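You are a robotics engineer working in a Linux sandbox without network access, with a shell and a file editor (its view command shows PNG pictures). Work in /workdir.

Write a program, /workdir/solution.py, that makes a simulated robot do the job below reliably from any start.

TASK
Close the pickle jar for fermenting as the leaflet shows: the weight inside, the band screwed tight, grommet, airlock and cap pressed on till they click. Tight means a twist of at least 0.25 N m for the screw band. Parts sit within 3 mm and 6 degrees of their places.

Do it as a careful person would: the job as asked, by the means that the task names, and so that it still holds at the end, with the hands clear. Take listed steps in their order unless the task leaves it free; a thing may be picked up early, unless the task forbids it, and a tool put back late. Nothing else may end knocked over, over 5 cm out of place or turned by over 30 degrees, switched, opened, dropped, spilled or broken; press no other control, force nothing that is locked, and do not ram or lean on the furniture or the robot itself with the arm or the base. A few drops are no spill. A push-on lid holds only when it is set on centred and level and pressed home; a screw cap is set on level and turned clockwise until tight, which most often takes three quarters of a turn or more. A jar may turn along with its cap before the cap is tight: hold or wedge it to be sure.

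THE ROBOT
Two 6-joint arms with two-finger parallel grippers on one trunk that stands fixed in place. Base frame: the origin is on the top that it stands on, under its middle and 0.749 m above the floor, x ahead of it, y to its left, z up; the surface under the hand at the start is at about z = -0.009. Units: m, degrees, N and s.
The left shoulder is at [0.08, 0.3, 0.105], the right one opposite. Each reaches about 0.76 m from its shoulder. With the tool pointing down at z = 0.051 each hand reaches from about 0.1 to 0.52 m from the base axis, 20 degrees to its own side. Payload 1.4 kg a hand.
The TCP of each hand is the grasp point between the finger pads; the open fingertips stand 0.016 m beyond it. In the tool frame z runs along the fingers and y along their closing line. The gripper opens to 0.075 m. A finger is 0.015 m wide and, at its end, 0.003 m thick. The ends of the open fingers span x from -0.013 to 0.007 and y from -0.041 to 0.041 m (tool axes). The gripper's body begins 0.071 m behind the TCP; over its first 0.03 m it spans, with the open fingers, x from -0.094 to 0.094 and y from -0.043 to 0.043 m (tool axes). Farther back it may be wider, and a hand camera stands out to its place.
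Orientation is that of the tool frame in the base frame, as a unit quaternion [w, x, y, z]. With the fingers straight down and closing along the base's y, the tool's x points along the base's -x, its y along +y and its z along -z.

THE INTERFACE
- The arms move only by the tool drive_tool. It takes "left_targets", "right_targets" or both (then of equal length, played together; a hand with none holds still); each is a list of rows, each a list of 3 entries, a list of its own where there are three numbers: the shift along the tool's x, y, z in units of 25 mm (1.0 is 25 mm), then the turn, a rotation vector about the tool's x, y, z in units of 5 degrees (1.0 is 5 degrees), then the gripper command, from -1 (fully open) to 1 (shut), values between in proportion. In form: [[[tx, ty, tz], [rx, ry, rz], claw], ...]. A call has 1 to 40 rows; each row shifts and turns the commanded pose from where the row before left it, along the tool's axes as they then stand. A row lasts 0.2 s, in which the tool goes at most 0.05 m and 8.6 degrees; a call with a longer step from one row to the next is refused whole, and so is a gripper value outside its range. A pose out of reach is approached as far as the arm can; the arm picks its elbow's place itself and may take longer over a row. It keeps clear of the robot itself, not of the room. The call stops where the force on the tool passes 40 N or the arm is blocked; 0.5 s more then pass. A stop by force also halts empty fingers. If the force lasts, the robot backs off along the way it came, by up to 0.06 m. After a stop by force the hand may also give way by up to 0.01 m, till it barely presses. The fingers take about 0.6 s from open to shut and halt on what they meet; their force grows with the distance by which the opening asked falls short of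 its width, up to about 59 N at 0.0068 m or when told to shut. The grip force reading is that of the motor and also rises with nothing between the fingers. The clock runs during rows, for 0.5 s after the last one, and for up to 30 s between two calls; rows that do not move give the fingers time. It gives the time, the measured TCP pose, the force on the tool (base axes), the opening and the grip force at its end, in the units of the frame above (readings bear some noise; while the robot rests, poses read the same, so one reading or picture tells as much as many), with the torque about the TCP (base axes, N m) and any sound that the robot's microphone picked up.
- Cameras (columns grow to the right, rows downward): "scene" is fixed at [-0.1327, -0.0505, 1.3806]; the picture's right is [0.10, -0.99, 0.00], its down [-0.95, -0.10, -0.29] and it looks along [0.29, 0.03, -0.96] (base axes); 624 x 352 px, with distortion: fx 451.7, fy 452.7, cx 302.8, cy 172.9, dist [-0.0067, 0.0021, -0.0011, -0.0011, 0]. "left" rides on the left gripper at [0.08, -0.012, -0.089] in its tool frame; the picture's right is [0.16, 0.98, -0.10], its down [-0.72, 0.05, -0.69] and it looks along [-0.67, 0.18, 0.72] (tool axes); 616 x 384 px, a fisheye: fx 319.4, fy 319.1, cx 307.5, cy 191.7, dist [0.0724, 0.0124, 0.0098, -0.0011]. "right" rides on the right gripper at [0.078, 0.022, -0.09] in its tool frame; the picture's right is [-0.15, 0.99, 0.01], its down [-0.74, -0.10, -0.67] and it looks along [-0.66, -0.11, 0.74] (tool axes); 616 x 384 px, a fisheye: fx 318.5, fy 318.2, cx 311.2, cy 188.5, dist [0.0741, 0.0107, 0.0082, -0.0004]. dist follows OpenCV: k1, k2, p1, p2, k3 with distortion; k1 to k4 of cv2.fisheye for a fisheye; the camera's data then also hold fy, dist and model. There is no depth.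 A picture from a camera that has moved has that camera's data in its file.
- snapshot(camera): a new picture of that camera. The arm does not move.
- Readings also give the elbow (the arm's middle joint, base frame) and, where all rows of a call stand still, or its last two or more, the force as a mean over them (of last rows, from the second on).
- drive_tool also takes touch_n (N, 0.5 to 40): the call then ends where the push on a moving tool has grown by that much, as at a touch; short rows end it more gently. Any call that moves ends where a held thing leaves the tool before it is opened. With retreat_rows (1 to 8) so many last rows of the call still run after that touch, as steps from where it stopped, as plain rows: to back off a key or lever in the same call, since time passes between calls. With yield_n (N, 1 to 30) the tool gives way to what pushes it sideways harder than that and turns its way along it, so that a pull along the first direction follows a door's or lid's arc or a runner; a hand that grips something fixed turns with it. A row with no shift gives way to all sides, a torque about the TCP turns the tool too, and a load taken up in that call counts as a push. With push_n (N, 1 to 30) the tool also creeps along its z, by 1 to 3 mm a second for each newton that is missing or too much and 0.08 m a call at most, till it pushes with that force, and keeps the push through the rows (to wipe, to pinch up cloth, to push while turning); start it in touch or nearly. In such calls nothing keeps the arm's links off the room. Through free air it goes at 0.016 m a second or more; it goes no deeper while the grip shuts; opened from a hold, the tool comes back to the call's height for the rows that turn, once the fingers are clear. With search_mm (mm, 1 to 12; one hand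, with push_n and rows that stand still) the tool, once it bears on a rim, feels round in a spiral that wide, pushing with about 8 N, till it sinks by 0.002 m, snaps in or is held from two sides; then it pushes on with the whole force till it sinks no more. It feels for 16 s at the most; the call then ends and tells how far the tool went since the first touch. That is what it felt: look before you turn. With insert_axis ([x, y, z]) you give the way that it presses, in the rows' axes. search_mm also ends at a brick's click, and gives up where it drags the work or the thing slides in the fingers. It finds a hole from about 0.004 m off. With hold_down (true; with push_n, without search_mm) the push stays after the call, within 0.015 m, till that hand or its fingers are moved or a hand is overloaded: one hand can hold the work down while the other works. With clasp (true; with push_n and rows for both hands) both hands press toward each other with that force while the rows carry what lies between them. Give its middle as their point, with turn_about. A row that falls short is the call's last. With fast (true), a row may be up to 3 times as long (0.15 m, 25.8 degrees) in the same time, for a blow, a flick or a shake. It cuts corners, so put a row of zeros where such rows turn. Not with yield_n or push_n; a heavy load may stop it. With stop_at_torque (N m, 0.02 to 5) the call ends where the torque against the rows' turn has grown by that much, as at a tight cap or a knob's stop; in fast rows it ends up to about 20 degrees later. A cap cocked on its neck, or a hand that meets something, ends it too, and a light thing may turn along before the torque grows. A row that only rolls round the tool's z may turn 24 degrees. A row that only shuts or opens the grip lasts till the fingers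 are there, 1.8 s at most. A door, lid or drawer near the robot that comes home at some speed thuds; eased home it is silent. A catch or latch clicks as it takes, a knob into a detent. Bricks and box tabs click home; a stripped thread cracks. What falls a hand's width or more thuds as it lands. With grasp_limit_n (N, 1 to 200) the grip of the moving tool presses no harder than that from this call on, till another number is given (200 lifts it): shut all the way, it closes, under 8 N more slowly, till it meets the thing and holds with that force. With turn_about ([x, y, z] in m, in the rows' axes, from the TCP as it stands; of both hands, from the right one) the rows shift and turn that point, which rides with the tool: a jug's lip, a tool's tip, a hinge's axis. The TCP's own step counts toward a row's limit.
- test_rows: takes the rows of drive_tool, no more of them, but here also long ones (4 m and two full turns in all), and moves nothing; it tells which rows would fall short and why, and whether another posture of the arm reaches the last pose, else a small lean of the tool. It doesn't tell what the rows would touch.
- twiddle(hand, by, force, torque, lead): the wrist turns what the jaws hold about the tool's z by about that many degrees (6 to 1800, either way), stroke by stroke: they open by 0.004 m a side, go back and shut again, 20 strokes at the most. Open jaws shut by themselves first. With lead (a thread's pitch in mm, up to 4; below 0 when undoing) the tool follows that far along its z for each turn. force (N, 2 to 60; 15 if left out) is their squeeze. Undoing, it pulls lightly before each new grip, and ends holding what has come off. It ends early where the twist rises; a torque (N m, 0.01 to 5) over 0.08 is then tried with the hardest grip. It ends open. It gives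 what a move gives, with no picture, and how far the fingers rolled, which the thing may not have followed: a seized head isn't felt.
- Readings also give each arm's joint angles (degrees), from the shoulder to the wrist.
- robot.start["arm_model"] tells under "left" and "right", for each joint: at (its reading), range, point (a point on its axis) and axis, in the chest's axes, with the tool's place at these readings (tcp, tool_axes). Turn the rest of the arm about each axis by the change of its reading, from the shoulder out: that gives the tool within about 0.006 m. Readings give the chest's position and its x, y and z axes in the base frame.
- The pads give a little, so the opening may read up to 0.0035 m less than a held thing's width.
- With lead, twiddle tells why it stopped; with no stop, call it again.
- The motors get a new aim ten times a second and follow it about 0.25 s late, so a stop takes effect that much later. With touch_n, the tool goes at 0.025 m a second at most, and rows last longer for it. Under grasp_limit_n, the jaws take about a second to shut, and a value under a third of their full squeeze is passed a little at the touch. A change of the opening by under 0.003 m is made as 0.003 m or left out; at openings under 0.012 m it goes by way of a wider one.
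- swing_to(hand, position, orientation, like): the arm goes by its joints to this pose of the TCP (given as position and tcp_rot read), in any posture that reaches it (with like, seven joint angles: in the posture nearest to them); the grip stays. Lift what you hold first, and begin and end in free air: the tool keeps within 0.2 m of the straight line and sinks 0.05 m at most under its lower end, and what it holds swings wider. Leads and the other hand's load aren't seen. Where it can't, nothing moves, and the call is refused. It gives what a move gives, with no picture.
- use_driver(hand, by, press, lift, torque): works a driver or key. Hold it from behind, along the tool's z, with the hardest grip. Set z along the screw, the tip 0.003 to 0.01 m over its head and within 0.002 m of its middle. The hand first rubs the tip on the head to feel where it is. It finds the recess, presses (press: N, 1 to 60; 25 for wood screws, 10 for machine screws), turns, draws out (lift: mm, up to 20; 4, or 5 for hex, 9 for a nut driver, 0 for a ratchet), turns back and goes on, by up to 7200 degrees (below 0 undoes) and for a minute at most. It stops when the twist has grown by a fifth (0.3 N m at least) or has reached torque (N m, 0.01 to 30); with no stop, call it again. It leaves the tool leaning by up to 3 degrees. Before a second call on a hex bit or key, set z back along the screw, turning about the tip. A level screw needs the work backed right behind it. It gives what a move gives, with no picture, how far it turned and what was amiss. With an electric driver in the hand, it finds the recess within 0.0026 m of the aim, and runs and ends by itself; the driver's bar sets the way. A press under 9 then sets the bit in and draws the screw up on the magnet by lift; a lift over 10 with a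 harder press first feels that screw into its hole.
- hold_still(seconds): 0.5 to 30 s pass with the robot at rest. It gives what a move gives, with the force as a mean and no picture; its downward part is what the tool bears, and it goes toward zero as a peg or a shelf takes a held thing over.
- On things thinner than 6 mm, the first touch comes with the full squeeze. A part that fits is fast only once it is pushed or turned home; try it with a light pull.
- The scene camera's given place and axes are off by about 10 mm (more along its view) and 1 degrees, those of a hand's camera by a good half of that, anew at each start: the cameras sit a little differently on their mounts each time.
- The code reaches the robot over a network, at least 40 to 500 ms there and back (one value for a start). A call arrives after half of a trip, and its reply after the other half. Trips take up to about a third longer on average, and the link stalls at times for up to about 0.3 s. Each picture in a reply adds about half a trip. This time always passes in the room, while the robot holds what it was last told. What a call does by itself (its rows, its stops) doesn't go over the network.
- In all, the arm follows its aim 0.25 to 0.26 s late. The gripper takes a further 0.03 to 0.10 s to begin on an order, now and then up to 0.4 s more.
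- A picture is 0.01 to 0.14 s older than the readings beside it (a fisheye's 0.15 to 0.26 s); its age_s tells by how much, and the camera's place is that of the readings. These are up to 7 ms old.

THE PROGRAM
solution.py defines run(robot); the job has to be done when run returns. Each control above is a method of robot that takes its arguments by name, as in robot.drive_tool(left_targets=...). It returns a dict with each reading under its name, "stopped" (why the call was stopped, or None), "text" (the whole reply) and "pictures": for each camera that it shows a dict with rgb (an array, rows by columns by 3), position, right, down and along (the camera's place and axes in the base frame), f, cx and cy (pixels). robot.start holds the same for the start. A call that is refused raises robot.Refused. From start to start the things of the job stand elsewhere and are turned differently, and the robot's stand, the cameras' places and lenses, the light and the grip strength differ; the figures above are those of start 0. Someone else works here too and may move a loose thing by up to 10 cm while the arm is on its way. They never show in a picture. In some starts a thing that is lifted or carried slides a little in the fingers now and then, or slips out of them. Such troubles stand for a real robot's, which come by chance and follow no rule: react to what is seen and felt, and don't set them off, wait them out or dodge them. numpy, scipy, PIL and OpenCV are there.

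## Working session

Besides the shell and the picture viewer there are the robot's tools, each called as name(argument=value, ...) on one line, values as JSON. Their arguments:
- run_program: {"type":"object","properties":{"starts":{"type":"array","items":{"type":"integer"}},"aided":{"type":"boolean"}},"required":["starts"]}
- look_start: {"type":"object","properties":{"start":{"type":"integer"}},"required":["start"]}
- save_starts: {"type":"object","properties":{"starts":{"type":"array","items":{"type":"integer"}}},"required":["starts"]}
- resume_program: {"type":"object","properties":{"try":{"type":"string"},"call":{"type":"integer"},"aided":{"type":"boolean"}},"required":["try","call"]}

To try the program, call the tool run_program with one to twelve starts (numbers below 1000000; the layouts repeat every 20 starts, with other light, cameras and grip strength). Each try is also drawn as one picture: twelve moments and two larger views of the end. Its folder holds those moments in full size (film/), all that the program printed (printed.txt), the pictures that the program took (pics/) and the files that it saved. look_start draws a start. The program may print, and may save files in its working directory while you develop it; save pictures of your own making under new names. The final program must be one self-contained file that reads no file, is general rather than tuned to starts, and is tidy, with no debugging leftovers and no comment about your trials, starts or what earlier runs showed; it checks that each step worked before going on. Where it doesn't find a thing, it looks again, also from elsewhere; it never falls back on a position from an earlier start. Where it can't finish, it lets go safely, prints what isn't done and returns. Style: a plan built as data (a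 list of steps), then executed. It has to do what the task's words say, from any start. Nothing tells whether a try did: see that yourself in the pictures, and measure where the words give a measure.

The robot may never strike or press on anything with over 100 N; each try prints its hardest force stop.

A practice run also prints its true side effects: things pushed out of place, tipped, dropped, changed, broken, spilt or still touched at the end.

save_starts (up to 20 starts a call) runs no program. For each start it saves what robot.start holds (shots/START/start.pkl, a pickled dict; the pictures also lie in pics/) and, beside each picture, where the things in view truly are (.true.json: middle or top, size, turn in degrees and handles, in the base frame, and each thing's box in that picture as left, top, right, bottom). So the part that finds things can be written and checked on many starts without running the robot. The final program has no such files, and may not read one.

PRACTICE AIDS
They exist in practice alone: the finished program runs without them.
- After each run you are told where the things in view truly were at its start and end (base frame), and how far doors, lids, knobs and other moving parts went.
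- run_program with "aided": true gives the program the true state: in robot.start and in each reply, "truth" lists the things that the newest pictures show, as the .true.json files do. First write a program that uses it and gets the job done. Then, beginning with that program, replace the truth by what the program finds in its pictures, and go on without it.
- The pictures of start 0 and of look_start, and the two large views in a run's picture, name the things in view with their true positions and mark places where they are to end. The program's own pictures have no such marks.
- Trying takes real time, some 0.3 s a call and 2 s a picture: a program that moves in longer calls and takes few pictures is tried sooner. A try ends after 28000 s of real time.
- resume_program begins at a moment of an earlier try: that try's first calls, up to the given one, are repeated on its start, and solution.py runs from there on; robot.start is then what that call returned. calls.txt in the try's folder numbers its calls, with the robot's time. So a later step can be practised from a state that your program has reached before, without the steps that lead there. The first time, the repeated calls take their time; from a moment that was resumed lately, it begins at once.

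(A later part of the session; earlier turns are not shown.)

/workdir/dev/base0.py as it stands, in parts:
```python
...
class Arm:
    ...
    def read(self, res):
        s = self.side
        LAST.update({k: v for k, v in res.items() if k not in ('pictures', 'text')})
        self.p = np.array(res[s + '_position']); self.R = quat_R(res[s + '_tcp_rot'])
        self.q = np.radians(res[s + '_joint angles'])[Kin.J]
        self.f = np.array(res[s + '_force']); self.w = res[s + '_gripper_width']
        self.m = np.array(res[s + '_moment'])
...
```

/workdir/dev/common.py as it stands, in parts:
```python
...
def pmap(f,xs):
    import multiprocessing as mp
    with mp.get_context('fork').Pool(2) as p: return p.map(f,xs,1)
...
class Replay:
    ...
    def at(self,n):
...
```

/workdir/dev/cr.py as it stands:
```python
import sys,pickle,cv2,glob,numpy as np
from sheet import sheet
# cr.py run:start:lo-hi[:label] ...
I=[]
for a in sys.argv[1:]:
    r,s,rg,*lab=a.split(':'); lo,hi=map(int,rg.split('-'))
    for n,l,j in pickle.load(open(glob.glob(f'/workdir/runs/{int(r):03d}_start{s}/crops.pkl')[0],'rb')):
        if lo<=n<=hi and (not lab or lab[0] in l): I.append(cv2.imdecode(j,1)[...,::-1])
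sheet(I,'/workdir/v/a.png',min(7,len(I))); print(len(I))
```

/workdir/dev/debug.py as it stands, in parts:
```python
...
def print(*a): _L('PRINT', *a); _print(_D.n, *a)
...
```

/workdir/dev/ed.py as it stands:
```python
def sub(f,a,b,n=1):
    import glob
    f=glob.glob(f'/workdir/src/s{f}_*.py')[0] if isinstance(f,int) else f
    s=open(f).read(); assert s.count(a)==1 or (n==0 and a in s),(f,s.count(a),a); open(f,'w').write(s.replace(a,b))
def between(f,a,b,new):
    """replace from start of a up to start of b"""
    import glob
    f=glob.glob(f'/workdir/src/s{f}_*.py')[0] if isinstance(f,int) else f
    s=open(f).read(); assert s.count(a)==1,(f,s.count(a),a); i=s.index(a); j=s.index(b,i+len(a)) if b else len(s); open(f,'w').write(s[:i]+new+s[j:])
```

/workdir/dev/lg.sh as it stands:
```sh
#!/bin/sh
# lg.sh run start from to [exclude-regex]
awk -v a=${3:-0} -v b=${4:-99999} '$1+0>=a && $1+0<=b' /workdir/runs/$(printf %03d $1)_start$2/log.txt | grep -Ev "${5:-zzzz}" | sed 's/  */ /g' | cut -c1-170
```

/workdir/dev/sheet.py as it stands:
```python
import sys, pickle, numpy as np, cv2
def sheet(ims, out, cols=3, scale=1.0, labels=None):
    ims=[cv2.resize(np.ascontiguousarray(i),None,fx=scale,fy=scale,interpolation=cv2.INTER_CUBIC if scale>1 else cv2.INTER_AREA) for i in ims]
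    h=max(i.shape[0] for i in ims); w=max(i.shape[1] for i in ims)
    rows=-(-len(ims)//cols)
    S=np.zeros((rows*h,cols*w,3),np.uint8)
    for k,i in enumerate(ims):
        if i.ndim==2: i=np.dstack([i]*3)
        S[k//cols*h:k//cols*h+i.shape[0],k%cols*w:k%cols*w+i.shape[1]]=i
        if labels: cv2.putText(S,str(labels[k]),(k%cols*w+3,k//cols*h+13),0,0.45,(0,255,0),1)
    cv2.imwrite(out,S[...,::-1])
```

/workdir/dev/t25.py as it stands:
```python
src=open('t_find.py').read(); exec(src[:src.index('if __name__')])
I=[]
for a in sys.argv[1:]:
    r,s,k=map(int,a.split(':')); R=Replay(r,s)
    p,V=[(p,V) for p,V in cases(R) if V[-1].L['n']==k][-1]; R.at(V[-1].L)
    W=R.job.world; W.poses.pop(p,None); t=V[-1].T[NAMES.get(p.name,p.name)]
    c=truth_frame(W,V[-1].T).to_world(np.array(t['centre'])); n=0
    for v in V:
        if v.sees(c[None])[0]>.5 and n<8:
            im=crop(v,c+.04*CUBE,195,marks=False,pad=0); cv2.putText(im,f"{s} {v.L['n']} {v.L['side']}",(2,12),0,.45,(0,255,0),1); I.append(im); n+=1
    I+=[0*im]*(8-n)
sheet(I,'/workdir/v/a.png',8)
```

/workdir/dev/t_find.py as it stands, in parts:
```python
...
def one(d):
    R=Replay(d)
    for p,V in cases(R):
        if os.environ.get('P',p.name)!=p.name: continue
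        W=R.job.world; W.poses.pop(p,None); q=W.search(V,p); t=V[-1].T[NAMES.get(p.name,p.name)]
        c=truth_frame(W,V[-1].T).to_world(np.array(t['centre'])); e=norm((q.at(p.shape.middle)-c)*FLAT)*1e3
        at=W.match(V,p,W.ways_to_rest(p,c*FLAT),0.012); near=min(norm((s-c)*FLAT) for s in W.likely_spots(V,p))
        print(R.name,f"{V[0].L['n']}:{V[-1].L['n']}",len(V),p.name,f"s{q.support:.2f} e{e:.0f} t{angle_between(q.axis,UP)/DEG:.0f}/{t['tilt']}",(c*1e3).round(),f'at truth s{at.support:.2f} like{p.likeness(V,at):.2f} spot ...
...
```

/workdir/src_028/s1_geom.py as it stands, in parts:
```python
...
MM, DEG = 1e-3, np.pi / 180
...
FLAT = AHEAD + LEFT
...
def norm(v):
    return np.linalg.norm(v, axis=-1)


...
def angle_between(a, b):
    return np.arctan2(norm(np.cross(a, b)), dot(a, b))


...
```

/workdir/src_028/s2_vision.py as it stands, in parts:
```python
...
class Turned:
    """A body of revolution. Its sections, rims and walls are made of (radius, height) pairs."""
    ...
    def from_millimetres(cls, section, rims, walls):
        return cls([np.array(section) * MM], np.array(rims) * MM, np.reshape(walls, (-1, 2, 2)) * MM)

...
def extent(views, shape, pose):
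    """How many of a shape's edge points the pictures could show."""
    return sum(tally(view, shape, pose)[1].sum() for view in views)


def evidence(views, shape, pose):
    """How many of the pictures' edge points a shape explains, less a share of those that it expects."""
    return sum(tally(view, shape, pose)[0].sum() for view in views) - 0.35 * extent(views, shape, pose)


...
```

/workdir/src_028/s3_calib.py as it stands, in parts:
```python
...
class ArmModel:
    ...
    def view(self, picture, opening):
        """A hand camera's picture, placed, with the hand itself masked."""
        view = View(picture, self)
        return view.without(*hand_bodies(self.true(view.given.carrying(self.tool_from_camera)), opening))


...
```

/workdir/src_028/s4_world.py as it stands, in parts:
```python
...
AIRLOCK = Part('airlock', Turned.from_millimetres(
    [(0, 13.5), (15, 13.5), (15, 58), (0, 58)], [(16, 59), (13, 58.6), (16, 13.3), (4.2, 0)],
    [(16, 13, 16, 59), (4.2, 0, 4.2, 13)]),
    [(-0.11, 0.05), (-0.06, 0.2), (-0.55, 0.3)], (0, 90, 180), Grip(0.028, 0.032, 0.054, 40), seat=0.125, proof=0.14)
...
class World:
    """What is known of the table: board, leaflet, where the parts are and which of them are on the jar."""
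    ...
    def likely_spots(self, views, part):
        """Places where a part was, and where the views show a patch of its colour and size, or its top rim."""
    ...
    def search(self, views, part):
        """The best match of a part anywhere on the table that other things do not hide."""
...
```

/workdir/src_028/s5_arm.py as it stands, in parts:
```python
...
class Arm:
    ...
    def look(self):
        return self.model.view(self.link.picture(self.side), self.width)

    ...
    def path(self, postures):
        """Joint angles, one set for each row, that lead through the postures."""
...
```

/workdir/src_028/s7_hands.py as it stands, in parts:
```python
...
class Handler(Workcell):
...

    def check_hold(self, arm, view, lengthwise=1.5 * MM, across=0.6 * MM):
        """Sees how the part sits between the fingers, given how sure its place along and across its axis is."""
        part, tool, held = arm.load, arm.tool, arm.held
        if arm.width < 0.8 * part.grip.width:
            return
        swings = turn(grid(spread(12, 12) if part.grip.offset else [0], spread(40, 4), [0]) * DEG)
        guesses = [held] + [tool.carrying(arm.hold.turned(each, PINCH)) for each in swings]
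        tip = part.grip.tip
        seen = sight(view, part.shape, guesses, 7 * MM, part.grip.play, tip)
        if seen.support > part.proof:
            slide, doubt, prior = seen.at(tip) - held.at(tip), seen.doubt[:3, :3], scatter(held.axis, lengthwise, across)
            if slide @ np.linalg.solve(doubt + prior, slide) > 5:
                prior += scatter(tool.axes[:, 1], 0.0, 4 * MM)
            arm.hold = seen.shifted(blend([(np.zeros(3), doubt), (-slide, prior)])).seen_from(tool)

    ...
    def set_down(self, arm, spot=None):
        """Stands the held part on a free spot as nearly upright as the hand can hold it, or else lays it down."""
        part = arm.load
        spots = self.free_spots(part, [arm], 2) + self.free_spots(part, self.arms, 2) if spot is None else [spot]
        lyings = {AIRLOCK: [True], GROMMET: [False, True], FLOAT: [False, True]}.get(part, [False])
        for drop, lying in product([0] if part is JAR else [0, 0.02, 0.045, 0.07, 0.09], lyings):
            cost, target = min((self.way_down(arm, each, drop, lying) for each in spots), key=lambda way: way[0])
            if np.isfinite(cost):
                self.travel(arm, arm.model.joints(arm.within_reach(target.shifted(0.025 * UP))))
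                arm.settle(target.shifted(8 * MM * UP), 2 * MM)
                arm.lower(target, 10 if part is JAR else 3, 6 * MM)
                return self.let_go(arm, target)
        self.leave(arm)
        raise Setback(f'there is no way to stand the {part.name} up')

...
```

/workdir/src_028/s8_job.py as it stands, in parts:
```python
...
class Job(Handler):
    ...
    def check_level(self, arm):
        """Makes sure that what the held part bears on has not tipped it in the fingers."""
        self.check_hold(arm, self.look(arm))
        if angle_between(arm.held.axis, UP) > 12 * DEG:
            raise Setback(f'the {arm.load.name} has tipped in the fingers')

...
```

```bash
cd /workdir/dev && X='^ *[0-9]+ +[lr] n[0-9]|sight |blend|lower \(|watch|twist| take$|let_go|cost inf|recover|present$'; ./lg.sh 28 121 430 790 "$X" | cut -c1-120 | grep -v SEAT | head -110
```

```text
 435 LOWERED 4.2 T(-1 1 6) t4
 445 LOWERED 0.2 T(0 -1 2) t4
 446 hold grommet (-0.3 -0.1 0.8) ax(-9.1 -0.3)
 452 ! drive_tool {'heard': 'snap'}
 452 LOWERED -2.3 T(0 -1 0) t0
 456 === press the airlock into the grommet t=927.1
 456 grip right cost 11.5 q(51 67 -97 17 -23 -67) pitch 62
 459 note airlock True s0.39 (323 -164 12) t91.6 T(317 -161 9) t90
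 459 grip right cost 12.8 q(49 66 -95 14 -21 -68) pitch 66
 469 hold airlock (1.4 0.3 -2.4) ax(-52.3 0.1)
 471 hold airlock (1.1 0.3 -2.4) ax(-52.2 0.0)
 478 hold airlock (1.0 0.4 -2.4) ax(-52.1 -0.1)
 483 hold airlock (1.0 0.2 -2.4) ax(-52.0 -0.4)
 484 PRESENTED airlock r p66 me(0.4 -0.6 18.8) T(0 0 18) t1
 497 LOWERED -0.1 T(1 1 2) t0
 498 hold airlock (1.5 -0.6 -7.8) ax(-38.4 -0.3)
 498 PRINT Setback: the airlock has tipped in the fingers.
 499 set_down
 506 LOWERED 1.3 T(275 -77 26) t94
 509 grip right cost 6.6 q(19 64 -95 17 37 51) pitch 32
 512 note airlock True s0.23 (276 -81 24) t90.7 T(271 -80 24) t90
 512 grip right cost 12.7 q(21 69 -100 22 31 62) pitch 60
 521 hold airlock (0.1 5.9 -4.5) ax(-39.8 0.4)
 523 hold airlock (-0.1 5.9 -4.7) ax(-39.8 0.3)
 529 hold airlock (-0.4 5.9 -4.7) ax(-39.6 0.4)
 530 PRESENTED airlock r p44 me(0.9 -0.7 18.9) T(5 -4 15) t15
 537 LOWERED 14.3 T(5 -2 13) t15
 542 LOWERED 15.3 T(3 -4 13) t16
 552 LOWERED 14.4 T(2 -6 13) t15
 557 LOWERED 14.7 T(3 -5 13) t16
 567 LOWERED 14.4 T(5 -5 13) t16
 574 LOWERED 15.7 T(2 -4 13) t16
 582 LOWERED 14.1 T(5 -3 13) t15
 591 LOWERED 14.0 T(5 -2 13) t15
 601 LOWERED 14.2 T(5 -1 13) t16
 609 LOWERED 14.4 T(3 -3 13) t16
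 617 LOWERED 14.8 T(3 -2 13) t16
 628 LOWERED 6.4 T(0 -8 5) t18
 629 hold airlock (2.8 1.1 -1.0) ax(-53.0 0.6)
 629 PRINT Setback: the airlock has tipped in the fingers.
 630 set_down
 636 LOWERED 2.8 T(298 -80 28) t73
 639 grip left cost 15.8 q(-44 30 -28 -8 -29 -19) pitch 66
 639 grip right cost 8.0 q(25 46 -64 -8 24 35) pitch 46
 642 note airlock True s0.34 (307 -84 24) t91.2 T(303 -84 24) t90
 642 grip right cost 12.3 q(23 51 -72 1 25 36) pitch 62
 654 hold airlock (-0.3 -0.2 -1.0) ax(-50.4 -0.1)
 656 hold airlock (-0.3 0.1 -1.0) ax(-50.5 -0.2)
 664 hold airlock (-0.2 0.1 -1.0) ax(-50.5 -0.2)
 669 hold airlock (-0.3 -0.0 -1.1) ax(-50.5 -0.2)
 670 PRESENTED airlock r p62 me(0.2 0.7 19.4) T(0 1 19) t2
 683 LOWERED 0.4 T(0 0 2) t2
 684 hold airlock (-0.4 -0.1 -5.6) ax(-38.8 0.0)
 684 PRINT Setback: the airlock has tipped in the fingers.
 685 set_down
 693 LOWERED 2.8 T(293 -77 28) t99
 696 grip right cost 8.7 q(15 76 -113 36 40 93) pitch 40
 699 note airlock True s0.29 (298 -76 22) t88.6 T(293 -76 24) t90
 699 grip right cost 12.0 q(16 76 -115 39 39 94) pitch 50
 712 hold airlock (1.4 0.0 -5.0) ax(-39.4 0.1)
 714 hold airlock (1.5 0.2 -4.9) ax(-39.6 0.3)
 720 hold airlock (1.3 0.2 -5.2) ax(-39.6 0.3)
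 727 hold airlock (1.4 0.1 -5.1) ax(-39.6 0.4)
 728 PRESENTED airlock r p43 me(-0.2 1.0 18.7) T(0 3 17) t8
 741 LOWERED 2.7 T(1 2 3) t6
 742 hold airlock (1.9 0.4 -4.6) ax(-39.6 0.5)
 745 PRINT Setback: the airlock did not click.
 745 grip left cost 2.5 q(-55 81 -68 -0 1 -3) pitch 16
 745 grip right cost 2.9 q(60 73 -57 3 1 -0) pitch 18
 748 note airlock True s0.50 (250 32 165) t0.4 T(-1 0 2) t0
 748 grip left cost 3.2 q(-54 81 -68 -0 -0 -2) pitch 16
 759 hold airlock (0.2 -0.1 0.8) ax(-15.4 -0.3)
 761 hold airlock (0.1 -0.2 0.9) ax(-15.3 -0.4)
 766 hold airlock (0.2 -0.0 1.3) ax(-15.2 -0.2)
 767 PRESENTED airlock l p16 me(-0.4 -0.4 20.4) T(0 0 20) t0
 780 LOWERED 1.0 T(0 -1 2) t0
 781 hold airlock (0.1 0.1 1.7) ax(-15.5 -0.3)
 787 ! drive_tool {'heard': 'snap'}
 787 LOWERED -1.3 T(-1 0 1) t1
 790 === put the float into the airlock t=1514.7
 790 grip left cost 4.1 q(-66 54 -65 34 -1 0) pitch 24
 790 grip right cost 3.7 q(39 105 -127 44 -1 1) pitch 24
```

```bash
cd /workdir/dev && python cr.py 28:121:469-469:check 28:121:483-483:check 28:121:498-498:check 28:121:521-521:check 28:121:529-529:check 28:121:629-629:check 28:121:669-669:check 28:121:684-684:check 28:121:712-712:check 28:121:742-742:check 28:137:420-452:check 28:128:480-520:check; X='^ *[0-9]+ +[lr] n[0-9]|sight |blend|lower \(|watch|twist| take$|let_go|cost inf|recover|present$|SEAT'; ./lg.sh 28 137 405 540 "$X" | cut -c1-120 | head -40
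```

```text
19
 408 === press the airlock into the grommet t=762.5
 408 grip left cost 9.3 q(-32 48 -67 -7 -15 -28) pitch 60
 411 note airlock True s0.35 (278 86 24) t89.1 T(283 88 23) t90
 411 grip left cost 23.4 q(-72 91 -131 54 37 114) pitch 50
 411 grip left cost 9.4 q(-72 91 -131 54 37 114) pitch 50
 411 grip right cost 10.2 q(81 59 -86 38 -35 -102) pitch 52
 413 note airlock True s0.31 (281 86 22) t91.4 T(283 88 23) t90
 413 grip left cost 11.5 q(-72 90 -131 55 37 114) pitch 52
 424 hold airlock (0.1 -0.3 0.3) ax(-45.1 -0.1)
 426 hold airlock (0.3 -0.0 0.4) ax(-44.9 -0.0)
 433 hold airlock (0.4 -0.1 0.5) ax(-44.5 -0.0)
 437 hold airlock (0.5 -0.2 0.5) ax(-44.6 -0.0)
 438 PRESENTED airlock l p51 me(0.3 0.2 17.9) T(1 1 17) t2
 451 LOWERED 0.3 T(0 1 2) t2
 452 hold airlock (1.3 -0.6 -3.5) ax(-35.9 -0.5)
 452 PRINT Setback: the airlock has tipped in the fingers.
 456 hold airlock (1.3 -0.2 -3.9) ax(-35.6 -0.7)
 461 hold airlock (1.3 0.2 -4.0) ax(-35.6 -0.9)
 462 PRESENTED airlock l p38 me(1.0 -0.7 18.3) T(2 -2 15) t11
 468 LOWERED 11.9 T(2 -3 10) t9
 477 LOWERED 13.0 T(1 0 12) t10
 486 LOWERED 11.0 T(3 -2 9) t9
 500 LOWERED 4.3 T(3 -3 4) t9
 501 hold airlock (2.6 0.2 -2.4) ax(-35.6 -0.9)
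 503 ! drive_tool {'heard': 'pop'}
 510 ! drive_tool {'heard': 'snap'}
 510 LOWERED -1.0 T(2 -3 1) t8
 513 press_again
 513 grip left cost 3.3 q(-58 68 -52 4 -1 4) pitch 20
 513 grip right cost 1.7 q(51 77 -62 -1 2 -1) pitch 10
 516 note airlock True s0.54 (268 -43 164) t0.3 T(0 0 1) t0
 516 grip right cost 2.2 q(52 77 -62 -1 1 -1) pitch 10
 526 ! drive_tool {'heard': 'snap'}
 526 LOWERED -2.7 T(-1 0 -1) t0
 529 === put the float into the airlock t=946.8
 529 grip left cost 9.0 q(-39 42 -42 7 -36 81) pitch 38
 529 grip right cost 5.6 q(40 63 -74 21 -20 76) pitch 22
 531 note airlock float True s0.79 (397 -64 22) t1.5 T(399 -58 23) t0
 531 weigh 8.0 -> (396.7 -63.2 7.9)
 531 grip right cost 5.6 q(40 62 -72 19 -20 76) pitch 22
```

View /workdir/v/a.png

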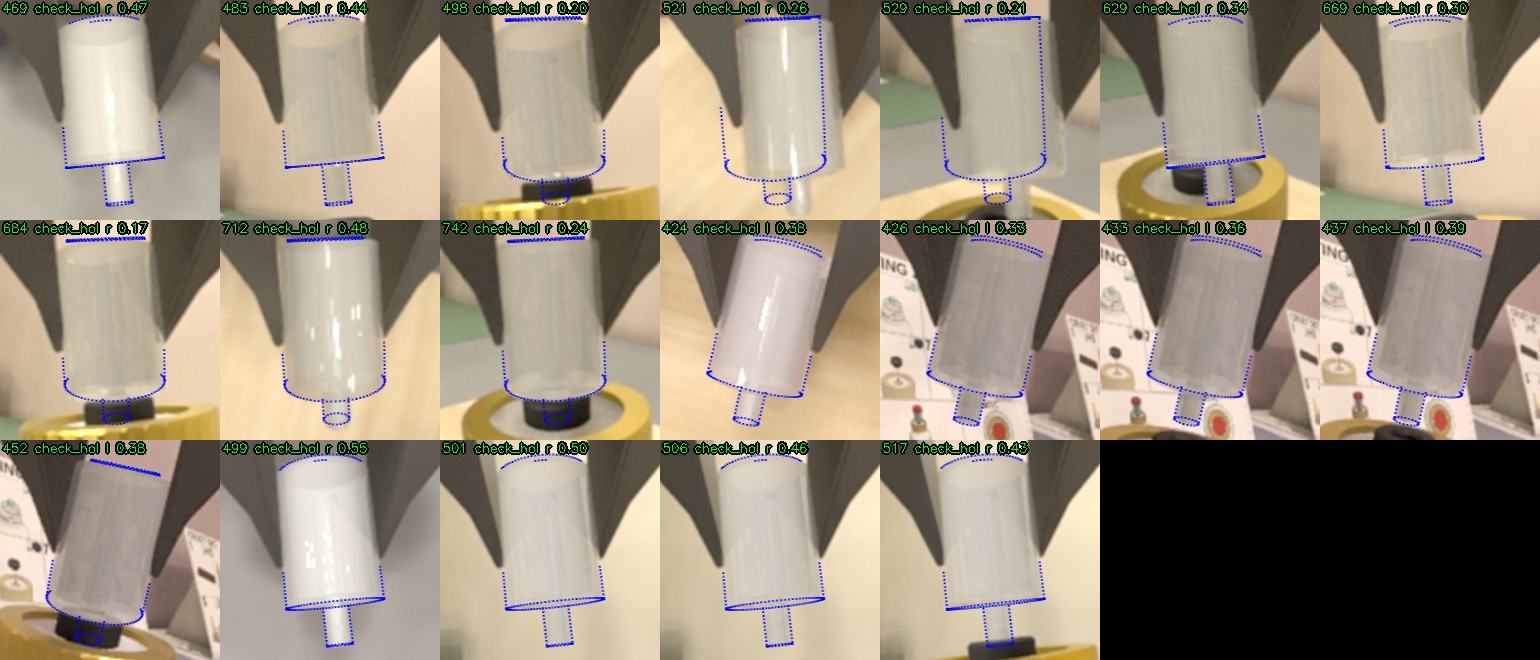

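```bash
cd /workdir/dev && python - <<'E'
import re,glob,numpy as np,collections
for f in sorted(glob.glob('../runs/0[12][02468]_start*/log.txt')+glob.glob('../runs/027_start*/log.txt')):
    if int(f[8:11])<16: continue
    last=None; T=''
    lines=open(f).read().split('\n')
    for i,l in enumerate(lines):
        m=re.search(r'grip \w+ cost [\d.]+ .*pitch (\d+)',l)
        if m: last=-float(m[1])
        m=re.search(r'(\d+) +hold (.*?) \((.*?)\) ax\((\S+) (\S+)\)',l)
        if m:
            a=np.degrees(np.arcsin(np.clip(float(m[4])/57.296,-1,1)))
            if last is not None and abs(a-last)>6 and abs(last)<70:
                nxt=next((re.search(r' t([\d.]+) T.* t(\d+)',x) for x in lines[i:i+12] if re.search(r' t([\d.]+) T.* t(\d+)',x)),None)
                print(f[8:-8],m[1],m[2],f'{last:.0f}->{a:.0f}',nxt and f'me {nxt[1]} true {nxt[2]}')
            last=a
E
```

```text
018_start1 456 airlock cap -19->-27 me 6.6 true 5
018_start3 106 sealing ring -10->-25 me 0.2 true 4
020_start42 496 airlock float -50->50 None
020_start42 531 airlock float -50->49 None
020_start45 154 vented lid -10->10 me 0.1 true 0
020_start47 147 vented lid -25->25 None
020_start50 36 glass weight -15->-1 None
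020_start53 115 sealing ring -20->-28 me 0.3 true 1
022_start68 47 vented lid -30->30 None
022_start75 36 glass weight -50->50 None
022_start75 75 screw band -45->45 None
022_start77 38 airlock -45->44 None
022_start77 580 airlock -61->-41 me 20.3 true 0
022_start77 635 airlock -41->-61 me 19.0 true 19
022_start77 662 airlock -44->-36 me 7.4 true 1
024_start80 38 glass weight -5->5 None
024_start85 167 vented lid -25->25 None
024_start87 162 vented lid -30->30 None
024_start90 39 glass weight -20->4 None
024_start93 167 vented lid -20->21 me 0.6 true 0
024_start93 189 vented lid -20->20 None
024_start93 356 screw band -20->-10 me 9.5 true 10
024_start93 538 grommet -22->-7 me 17.8 true 14
024_start94 66 glass weight -24->-16 me 7.8 true 1
027_start114 39 airlock -35->36 None
027_start114 103 sealing ring -20->12 None
027_start114 512 airlock -45->44 None
027_start114 535 airlock -50->50 None
027_start114 559 airlock -50->50 None
027_start114 582 airlock -50->50 None
027_start114 605 airlock -50->50 None
027_start114 625 airlock -50->50 None
027_start114 650 airlock -50->50 None
027_start114 672 airlock -50->50 None
027_start114 693 airlock -50->50 None
027_start114 725 airlock -50->50 None
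027_start114 747 airlock -50->50 None
027_start114 771 airlock -50->50 None
027_start114 793 airlock -50->50 None
027_start114 814 airlock -50->50 None
027_start114 838 airlock -50->50 None
027_start114 858 airlock -50->50 None
027_start114 883 airlock -50->50 None
027_start114 903 airlock -50->51 None
027_start114 925 airlock -50->50 None
027_start114 946 airlock -50->50 None
027_start114 969 airlock -50->51 None
027_start114 993 airlock -50->50 None
027_start114 1014 airlock -50->50 None
027_start114 1039 airlock -50->50 None
027_start114 1062 airlock -50->50 None
027_start114 1084 airlock -50->50 None
027_start114 1108 airlock -50->50 None
027_start114 1131 airlock -50->50 None
027_start114 1155 airlock -50->50 None
027_start114 1178 airlock -50->51 None
027_start114 1200 airlock -50->50 None
027_start114 1223 airlock -50->50 None
027_start115 38 glass weight -40->40 None
027_start115 64 screw band -30->31 None
027_start117 40 airlock -30->30 None
027_start117 106 screw band -35->35 None
027_start117 524 grommet -40->40 None
027_start117 599 grommet -11->-4 me 3.2 true 6
027_start117 791 grommet -12->-4 me 8.7 true 1
027_start81 39 airlock float -35->34 None
027_start81 64 airlock cap -20->21 None
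027_start81 489 airlock float -50->50 None
027_start81 513 airlock float -45->40 None
027_start88 39 grommet -30->30 None
027_start88 76 vented lid -20->20 None
027_start92 44 glass weight -35->36 None
027_start92 76 sealing ring -20->19 None
027_start92 280 vented lid -14->-8 me 6.7 true 6
027_start96 38 jar -18->-9 None
027_start98 44 grommet -35->35 None
027_start98 99 airlock cap -25->25 None
027_start98 654 airlock cap -35->-54 me 16.6 true 21
027_start99 38 airlock float -40->40 None
027_start99 69 vented lid -35->36 None
027_start99 604 airlock float -50->50 None
027_start99 627 airlock float -50->50 None
028_start121 40 airlock -35->36 None
028_start121 79 airlock cap -25->25 None
028_start121 498 airlock -65->-42 me 23.3 true 1
028_start121 521 airlock -60->-44 me 0.6 true 16
028_start121 629 airlock -44->-68 me 25.3 true 18
028_start121 684 airlock -62->-43 me 19.8 true 2
028_start121 712 airlock -50->-43 me 0.8 true 8
028_start123 40 vented lid -30->30 None
028_start123 76 sealing ring -20->20 None
028_start125 161 vented lid -25->24 None
028_start127 155 vented lid -25->25 None
028_start128 38 airlock -35->35 None
028_start128 105 vented lid -25->25 None
028_start130 38 glass weight -10->10 None
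028_start134 41 airlock -40->40 None
028_start134 104 sealing ring -20->7 None
028_start134 209 sealing ring -20->-32 None
028_start134 518 airlock -56->-32 me 0.8 true 1
028_start137 37 airlock -35->35 None
028_start137 65 vented lid -35->35 None
028_start137 452 airlock -51->-39 me 13.0 true 3
028_start137 559 airlock float -19->-27 me 4.5 true 2
028_start138 42 sealing ring -20->20 None
028_start138 69 airlock cap -30->31 None
028_start139 39 airlock float -40->41 None
028_start139 69 vented lid -35->35 None
028_start139 517 airlock float -50->41 None
028_start139 580 airlock float -22->-61 me 39.0 true 2
```

```bash
cd /workdir/dev && cat > t27.py <<'E'
exec(open('common.py').read())
if os.path.exists('alt.py'): exec(open('alt.py').read())
REAL='18:1:456 18:3:106 20:53:115 24:93:356 24:93:538 27:98:654 27:92:280 28:134:518 28:134:209 20:50:36 24:90:39 27:96:38 28:121:629 22:77:635 28:137:559 27:117:599'.split()
FALSE='22:77:580 22:77:662 24:94:66 27:117:791 28:121:498 28:121:521 28:121:684 28:121:712 28:137:452 28:139:580'.split()
def one(a):
    r,s,n=map(int,a.split(':')); R=Replay(r,s); view=R.at(n); arm=view.arm
    part, tool, held = arm.load, arm.tool, arm.held; shape=part.shape
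    got=[]; f=fit
    def g(*x,**k): q=f(*x,**k); got.append(q); return q
    globals()['fit']=g; R.job.check_hold(arm,view); globals()['fit']=f
    return f"{a} {part.name} now {angle_between(arm.held.axis,held.axis)/DEG:.0f} | "+' '.join(f'{angle_between(q.axis,held.axis)/DEG:.0f}:s{q.support:.2f}/n{extent([view],shape,q):.0f}/e{evidence([view],shape,q):.0f}' for q in got)
print(*pmap(one,REAL),sep='\n'); print(); print(*pmap(one,FALSE),sep='\n')
E
rm -f alt.py; python t27.py
```

```text
18:1:456 airlock cap now 8 | 2:s0.47/n87/e13 4:s0.63/n86/e28 8:s0.67/n86/e29 2:s0.39/n92/e14
18:3:106 sealing ring now 18 | 1:s0.35/n166/e10 18:s0.66/n181/e64 17:s0.65/n181/e60 20:s0.46/n179/e21
20:53:115 sealing ring now 8 | 2:s0.30/n171/e-6 8:s0.60/n183/e56 6:s0.51/n182/e39 7:s0.54/n184/e40
24:93:356 screw band now 10 | 1:s0.09/n268/e-59 10:s0.49/n284/e47 10:s0.50/n284/e49 15:s0.28/n290/e-16
24:93:538 grommet now 16 | 0:s0.20/n67/e-9 13:s0.42/n64/e7 16:s0.43/n63/e9 32:s0.29/n74/e2
27:98:654 airlock cap now 19 | 0:s0.11/n73/e-16 19:s0.55/n47/e10 21:s0.41/n57/e8 23:s0.46/n69/e10
27:92:280 vented lid now 6 | 2:s0.33/n172/e7 6:s0.60/n175/e57 5:s0.60/n176/e57 12:s0.46/n182/e25
28:134:518 airlock now 24 | 0:s-0.11/n104/e-36 12:s0.27/n108/e-3 12:s0.30/n116/e-3 24:s0.34/n134/e0
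28:134:209 sealing ring now 13 | 2:s0.30/n199/e-6 13:s0.62/n207/e64 15:s0.42/n211/e27 12:s0.58/n204/e59
20:50:36 glass weight now 16 | 0:s0.28/n95/e1 12:s0.42/n103/e15 16:s0.47/n103/e19 9:s0.44/n101/e15
24:90:39 glass weight now 16 | 1:s0.30/n105/e6 16:s0.51/n112/e26 19:s0.50/n110/e24 13:s0.45/n113/e21
27:96:38 jar now 9 | 0:s0.09/n297/e-50 9:s0.25/n310/e-25 4:s0.24/n309/e-21 12:s0.24/n314/e-27
28:121:629 airlock now 24 | 1:s0.19/n118/e-15 24:s0.34/n101/e1 25:s0.13/n129/e-17 28:s0.34/n113/e-1
22:77:635 airlock now 20 | 0:s0.15/n101/e-14 20:s0.14/n119/e-8 20:s0.42/n96/e11 23:s0.17/n126/e-9
28:137:559 airlock float now 8 | 0:s0.18/n65/e6 8:s0.65/n69/e27 11:s0.55/n69/e21 1:s0.49/n69/e21
27:117:599 grommet now 8 | 0:s0.15/n67/e-13 36:s0.25/n39/e1 36:s0.20/n40/e-1 8:s0.43/n63/e10

22:77:580 airlock now 20 | 1:s0.22/n98/e-8 20:s0.31/n78/e2 20:s0.17/n99/e-7 15:s0.30/n84/e1
22:77:662 airlock now 0 | 0:s0.29/n106/e3 8:s0.28/n85/e-2 8:s0.23/n106/e-9 12:s0.25/n124/e-7
24:94:66 glass weight now 8 | 0:s0.25/n128/e-5 4:s0.31/n130/e0 8:s0.36/n129/e4 0:s0.25/n128/e-5
27:117:791 grommet now 8 | 0:s0.30/n67/e-2 36:s0.21/n40/e0 16:s0.33/n64/e8 8:s0.42/n64/e8
28:121:498 airlock now 23 | 1:s0.12/n104/e-17 4:s0.18/n119/e-9 4:s0.11/n129/e-13 23:s0.20/n85/e-4
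28:121:521 airlock now 16 | 1:s0.17/n106/e2 16:s0.26/n117/e-10 16:s0.25/n112/e-9 0:s0.19/n135/e-9
28:121:684 airlock now 19 | 0:s0.03/n106/e-32 19:s0.17/n83/e1 19:s0.11/n106/e-8 16:s0.13/n99/e-9
28:121:712 airlock now 7 | 1:s0.18/n93/e7 7:s0.48/n86/e14 6:s0.48/n87/e14 7:s0.26/n103/e-6
28:137:452 airlock now 12 | 0:s0.05/n111/e-22 12:s0.38/n89/e8 13:s0.28/n93/e0 11:s0.20/n106/e-7
28:139:580 airlock float now 39 | 1:s0.15/n63/e-4 39:s0.28/n48/e2 40:s0.20/n66/e-7 36:s0.27/n57/e-2
```

```bash
cd /workdir/dev && sed -i "s/^print(\*pmap(one,REAL).*/print(*[x for x in pmap(one,REAL+FALSE) if 'airlock now' in x],sep='\\\\n')/; s/^REAL=.*/REAL='28:134:518 28:121:629 22:77:635'.split()/" t27.py && cat > alt.py <<'E'
AIRLOCK.shape=Turned.from_millimetres([(0, 13.5), (15, 13.5), (15.6, 59), (13.8,59),(13.8,58), (0, 58)], [(16, 59), (13, 58.6), (16, 13.3), (4.2, 0)],[(16, 13, 16, 59), (4.2, 0, 4.2, 13)])
E
python t27.py; cat > alt.py <<'E'
AIRLOCK.shape=Turned.from_millimetres([(0, 13.5), (15, 13.5), (15, 44), (0, 44)], [(16, 59), (16, 13.3), (4.2, 0)],[(16, 13, 16, 59), (4.2, 0, 4.2, 13)])
E
echo; python t27.py; cat > alt.py <<'E'
AIRLOCK.shape=Turned.from_millimetres([(0, 13.5), (15, 13.5), (15, 58), (0, 58)], [(16, 59), (16, 13.3), (4.2, 0)],[(16, 13, 16, 59), (4.2, 0, 4.2, 13)])
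E
echo; python t27.py; rm alt.py
```

```text
28:134:518 airlock now 24 | 0:s-0.08/n87/e-28 24:s0.34/n134/e0 16:s0.28/n122/e-2 16:s0.28/n128/e-4
28:121:629 airlock now 28 | 1:s0.19/n115/e-15 28:s0.36/n110/e2 20:s0.33/n89/e5 28:s0.16/n128/e-13
22:77:635 airlock now 20 | 0:s0.15/n100/e-14 20:s0.13/n106/e-7 20:s0.42/n83/e12 23:s0.15/n121/e-13
22:77:580 airlock now 1 | 1:s0.31/n84/e-2 20:s0.31/n75/e3 20:s0.17/n98/e-7 25:s0.23/n111/e-6
22:77:662 airlock now 0 | 0:s0.42/n92/e10 8:s0.23/n104/e-9 8:s0.27/n79/e-1 12:s0.25/n123/e-6
28:121:498 airlock now 27 | 1:s0.12/n94/e-13 4:s0.17/n104/e-4 4:s0.10/n120/e-12 27:s0.20/n108/e-7
28:121:521 airlock now 1 | 1:s0.40/n89/e14 15:s0.22/n83/e3 16:s0.24/n109/e-8 3:s0.38/n91/e12
28:121:684 airlock now 4 | 0:s0.05/n91/e-26 8:s0.18/n121/e-13 20:s0.10/n106/e-8 4:s0.20/n114/e-15
28:121:712 airlock now 4 | 0:s0.22/n85/e9 7:s0.48/n84/e14 4:s0.52/n85/e18 0:s0.43/n84/e16
28:137:452 airlock now 11 | 0:s0.16/n94/e-12 11:s0.40/n85/e11 11:s0.20/n99/e-5 12:s0.30/n91/e0

28:134:518 airlock now 24 | 0:s-0.01/n106/e-31 40:s0.28/n101/e3 36:s0.26/n102/e2 24:s0.38/n114/e7
28:121:629 airlock now 1 | 1:s0.19/n115/e-15 40:s0.17/n96/e-11 36:s0.17/n98/e-11 25:s0.13/n140/e-22
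22:77:635 airlock now 0 | 0:s0.14/n99/e-14 20:s0.14/n121/e-13 40:s0.20/n86/e-9 20:s0.18/n128/e-15
22:77:580 airlock now 20 | 1:s0.20/n101/e-9 32:s0.28/n100/e-4 24:s0.23/n108/e-6 20:s0.31/n75/e3
22:77:662 airlock now 1 | 1:s0.30/n110/e3 8:s0.23/n105/e-7 11:s0.26/n119/e-5 16:s0.26/n116/e-3
28:121:498 airlock now 40 | 1:s0.12/n111/e-20 40:s0.25/n92/e-1 28:s0.20/n106/e-7 36:s0.21/n103/e-5
28:121:521 airlock now 1 | 1:s0.28/n107/e8 40:s0.17/n96/e-5 36:s0.13/n100/e-7 32:s0.15/n104/e-9
28:121:684 airlock now 40 | 0:s0.02/n109/e-34 40:s0.19/n101/e-7 36:s0.17/n103/e-7 32:s0.17/n106/e-7
28:121:712 airlock now 32 | 1:s0.15/n102/e5 40:s0.24/n95/e0 36:s0.22/n97/e-1 32:s0.25/n95/e1
28:137:452 airlock now 12 | 0:s0.08/n112/e-20 12:s0.39/n86/e9 13:s0.30/n90/e1 16:s0.26/n110/e-6

28:134:518 airlock now 24 | 0:s-0.08/n87/e-28 40:s0.28/n101/e3 36:s0.26/n102/e2 24:s0.38/n114/e7
28:121:629 airlock now 28 | 1:s0.19/n115/e-15 24:s0.35/n95/e3 25:s0.13/n124/e-15 28:s0.36/n110/e2
22:77:635 airlock now 20 | 0:s0.14/n99/e-14 20:s0.13/n106/e-7 20:s0.42/n83/e12 23:s0.15/n121/e-13
22:77:580 airlock now 1 | 1:s0.31/n84/e-2 32:s0.28/n100/e-4 24:s0.23/n108/e-6 20:s0.31/n75/e3
22:77:662 airlock now 0 | 0:s0.42/n92/e10 8:s0.23/n105/e-7 11:s0.26/n119/e-5 16:s0.26/n116/e-3
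28:121:498 airlock now 40 | 1:s0.12/n94/e-13 4:s0.10/n120/e-12 4:s0.17/n104/e-4 40:s0.25/n92/e-1
28:121:521 airlock now 1 | 1:s0.40/n89/e14 40:s0.17/n96/e-5 36:s0.13/n100/e-7 32:s0.15/n104/e-9
28:121:684 airlock now 40 | 0:s0.05/n91/e-26 40:s0.19/n101/e-7 36:s0.17/n103/e-7 8:s0.18/n122/e-13
28:121:712 airlock now 0 | 0:s0.21/n85/e9 40:s0.24/n95/e0 36:s0.22/n97/e-1 32:s0.25/n95/e1
28:137:452 airlock now 12 | 0:s0.16/n94/e-12 12:s0.39/n86/e9 11:s0.20/n99/e-5 12:s0.15/n119/e-12
```

```bash
cd /workdir/dev && cat > e.py <<'E'
from ed import *
sub(4,'''    [(0, 13.5), (15, 13.5), (15, 58), (0, 58)], [(16, 59), (13, 58.6), (16, 13.3), (4.2, 0)],
    [(16, 13, 16, 59), (4.2, 0, 4.2, 13)]),''','''    [(0, 13.5), (15, 13.5), (15.6, 59), (13.8, 59), (13.8, 58), (0, 58)],
    [(16, 59), (13, 58.6), (16, 13.3), (4.2, 0)], [(16, 13, 16, 59), (4.2, 0, 4.2, 13)]),''')
sub(7,'''    def check_hold(self, arm, view, lengthwise=1.5 * MM, across=0.6 * MM):''','''    def check_hold(self, arm, view, lengthwise=1.5 * MM, across=0.6 * MM, proof=0.0):''')
sub(7,'''        if seen.support > part.proof:
            slide,''','''        if seen.support > max(proof, part.proof):
            slide,''')
sub(8,'''        self.check_hold(arm, self.look(arm))
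''','''        self.check_hold(arm, self.look(arm), proof=0.38)
''')
sub(7,'[0, 0.02, 0.045, 0.07, 0.09]','[0, 0.02, 0.045, 0.07, 0.09, 0.11, 0.13]')
E
python e.py; X='^ *[0-9]+ +[lr] n[0-9]|sight |blend|lower \(|watch|twist| take$|let_go|cost inf|recover|present$|SEAT'; ./lg.sh 28 134 50 86 "$X" | cut -c1-120 | head; ./lg.sh 28 134 470 560 "$X" | cut -c1-120 | head -30; python t25.py 28:134:81 28:121:58 28:128:56 28:137:52
```

```text
 51 PRINT MESSED airlock T(441 257 13) t64
 51 find
 56 note airlock False s0.15 (-82 7 26) t0.2 T(441 257 13) t64
 70 note airlock False s0.10 (-68 26 13) t93.5 T(441 257 13) t64
 84 note airlock False s0.13 (-68 18 13) t91.0 T(441 257 13) t64
 84 note airlock False s0.07 (-82 25 20) t0.8 T(441 257 13) t64
 84 PRINT Setback: the airlock is nowhere to be seen.
 84 grip left cost 6.6 q(-8 44 -54 4 -18 -60) pitch 20
 84 grip right cost 19.8 q(58 34 -34 39 -20 32) pitch 40
 470 hold grommet (0.2 0.0 0.9) ax(-11.8 0.1)
 472 hold grommet (0.2 0.0 0.9) ax(-11.8 0.1)
 481 hold grommet (-0.1 -0.4 0.2) ax(-11.1 0.0)
 482 PRESENTED grommet l p12 me(0.1 -1.0 13.9) T(0 -1 15) t0
 489 LOWERED -0.3 T(0 0 1) t1
 490 hold grommet (-0.2 -0.1 -0.1) ax(-10.5 -0.0)
 496 ! drive_tool {'heard': 'snap'}
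 496 LOWERED -3.2 T(0 0 0) t0
 501 === press the airlock into the grommet t=1161.0
 501 find
 506 note airlock True s0.21 (423 257 28) t89.9 T(441 258 13) t64
 506 grip left cost 9.3 q(-26 48 -67 4 28 56) pitch 56
 509 note airlock True s0.14 (425 255 22) t88.1 T(441 258 13) t64
 509 grip left cost 10.6 q(-26 50 -70 8 28 60) pitch 56
 518 hold airlock (0.5 1.9 4.8) ax(-30.1 0.2)
 520 hold airlock (-1.1 0.1 7.8) ax(-30.4 0.3)
 526 hold airlock (-0.9 0.4 7.8) ax(-30.6 0.7)
 530 hold airlock (-0.8 0.5 7.7) ax(-30.6 1.0)
 531 PRESENTED airlock l p33 me(0.5 0.3 21.7) T(1 0 21) t0
 542 LOWERED 0.4 T(0 0 2) t0
 543 hold airlock (-0.7 0.5 7.4) ax(-30.5 1.2)
 549 ! drive_tool {'heard': 'snap'}
 549 LOWERED -2.7 T(0 0 1) t1
 552 === put the float into the airlock t=1260.0
 552 grip left cost 5.4 q(-70 47 -51 39 1 -2) pitch 30
 552 grip right cost 4.6 q(30 117 -130 40 -12 30) pitch 26
 555 note airlock float True s0.74 (256 -214 23) t1.3 T(266 -210 22) t0
 555 weigh 8.7 -> (255.7 -214.3 8.7)
 555 grip right cost 5.8 q(29 115 -128 38 -13 36) pitch 26Traceback (most recent call last):
  File "/workdir/dev/t25.py", line 5, in <module>
    p,V=[(p,V) for p,V in cases(R) if V[-1].L['n']==k][-1]; R.at(V[-1].L)
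        ~~~~~~~~~~~~~~~~~~~~~~~~~~~~~~~~~~~~~~~~~~~~~~^^^^
IndexError: list index out of range
```

```bash
cd /workdir/dev && grep -n "WORK_AREA =" ../src/*.py; python - <<'E'
from ed import *
sub('t_find.py',"near=min(norm((s-c)*FLAT) for s in W.likely_spots(V,p))","near=min(norm((s-c)*FLAT) for s in SP)")
sub('t_find.py',"W=R.job.world; W.poses.pop(p,None); q=W.search(V,p);","W=R.job.world; W.poses.pop(p,None); SP=[]; W.likely_spots=lambda *a:(SP.extend(World.likely_spots(W,*a)),SP)[1]; q=W.search(V,p);")
E
P=airlock python t_find.py 27 28 | sort; python t25.py 28:134:82 28:121:58 28:128:56 28:137:52
```

```text
../src/s3_calib.py:5:WORK_AREA = np.array([[-0.16, -0.56], [0.72, 0.56]])
027:114 52:54 3 airlock s0.19 e12 t93/90 [341. -65.  26.] at truth s0.17 like0.90 spot5
027:114 52:68 9 airlock s0.23 e437 t88/90 [341. -65.  26.] at truth s0.00 like0.63 spot13
027:114 52:82 15 airlock s0.18 e1 t89/90 [341. -65.  26.] at truth s0.17 like0.82 spot8
027:117 57:59 3 airlock s0.17 e516 t89/90 [416. -13.  23.] at truth s0.17 like0.75 spot146
027:117 57:76 9 airlock s0.23 e2 t89/90 [416. -13.  23.] at truth s0.23 like0.87 spot8
027:117 57:91 15 airlock s0.08 e486 t85/90 [416. -13.  23.] at truth s0.14 like0.85 spot133
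027:92 485:487 3 airlock s0.43 e1 t1/0 [ 342. -189.   45.] at truth s0.39 like0.64 spot6
027:92 485:502 9 airlock s0.36 e2 t1/0 [ 342. -189.   45.] at truth s0.12 like0.46 spot1
028:121 56:58 3 airlock s0.19 e20 t91/90 [ 329. -160.    8.] at truth s0.19 like0.98 spot29
028:128 54:56 3 airlock s0.12 e540 t1/90 [ 430. -284.   11.] at truth s0.08 like0.85 spot220
028:128 54:70 9 airlock s0.07 e372 t5/90 [ 430. -284.   11.] at truth s0.17 like0.94 spot220
028:128 54:84 15 airlock s0.17 e4 t89/90 [ 430. -284.   11.] at truth s0.19 like0.97 spot20
028:134 502:504 3 airlock s0.11 e7 t88/64 [429. 256.  15.] at truth s0.09 like0.67 spot9
028:134 52:54 3 airlock s0.12 e563 t89/64 [430. 255.  15.] at truth s0.11 like0.98 spot392
028:134 52:68 9 airlock s0.12 e5 t91/64 [430. 255.  15.] at truth s0.14 like0.97 spot11
028:134 52:82 15 airlock s0.10 e609 t87/64 [430. 255.  15.] at truth s0.11 like0.96 spot307
028:137 50:52 3 airlock s0.20 e17 t87/90 [282.  85.  23.] at truth s0.15 like0.97 spot3
```

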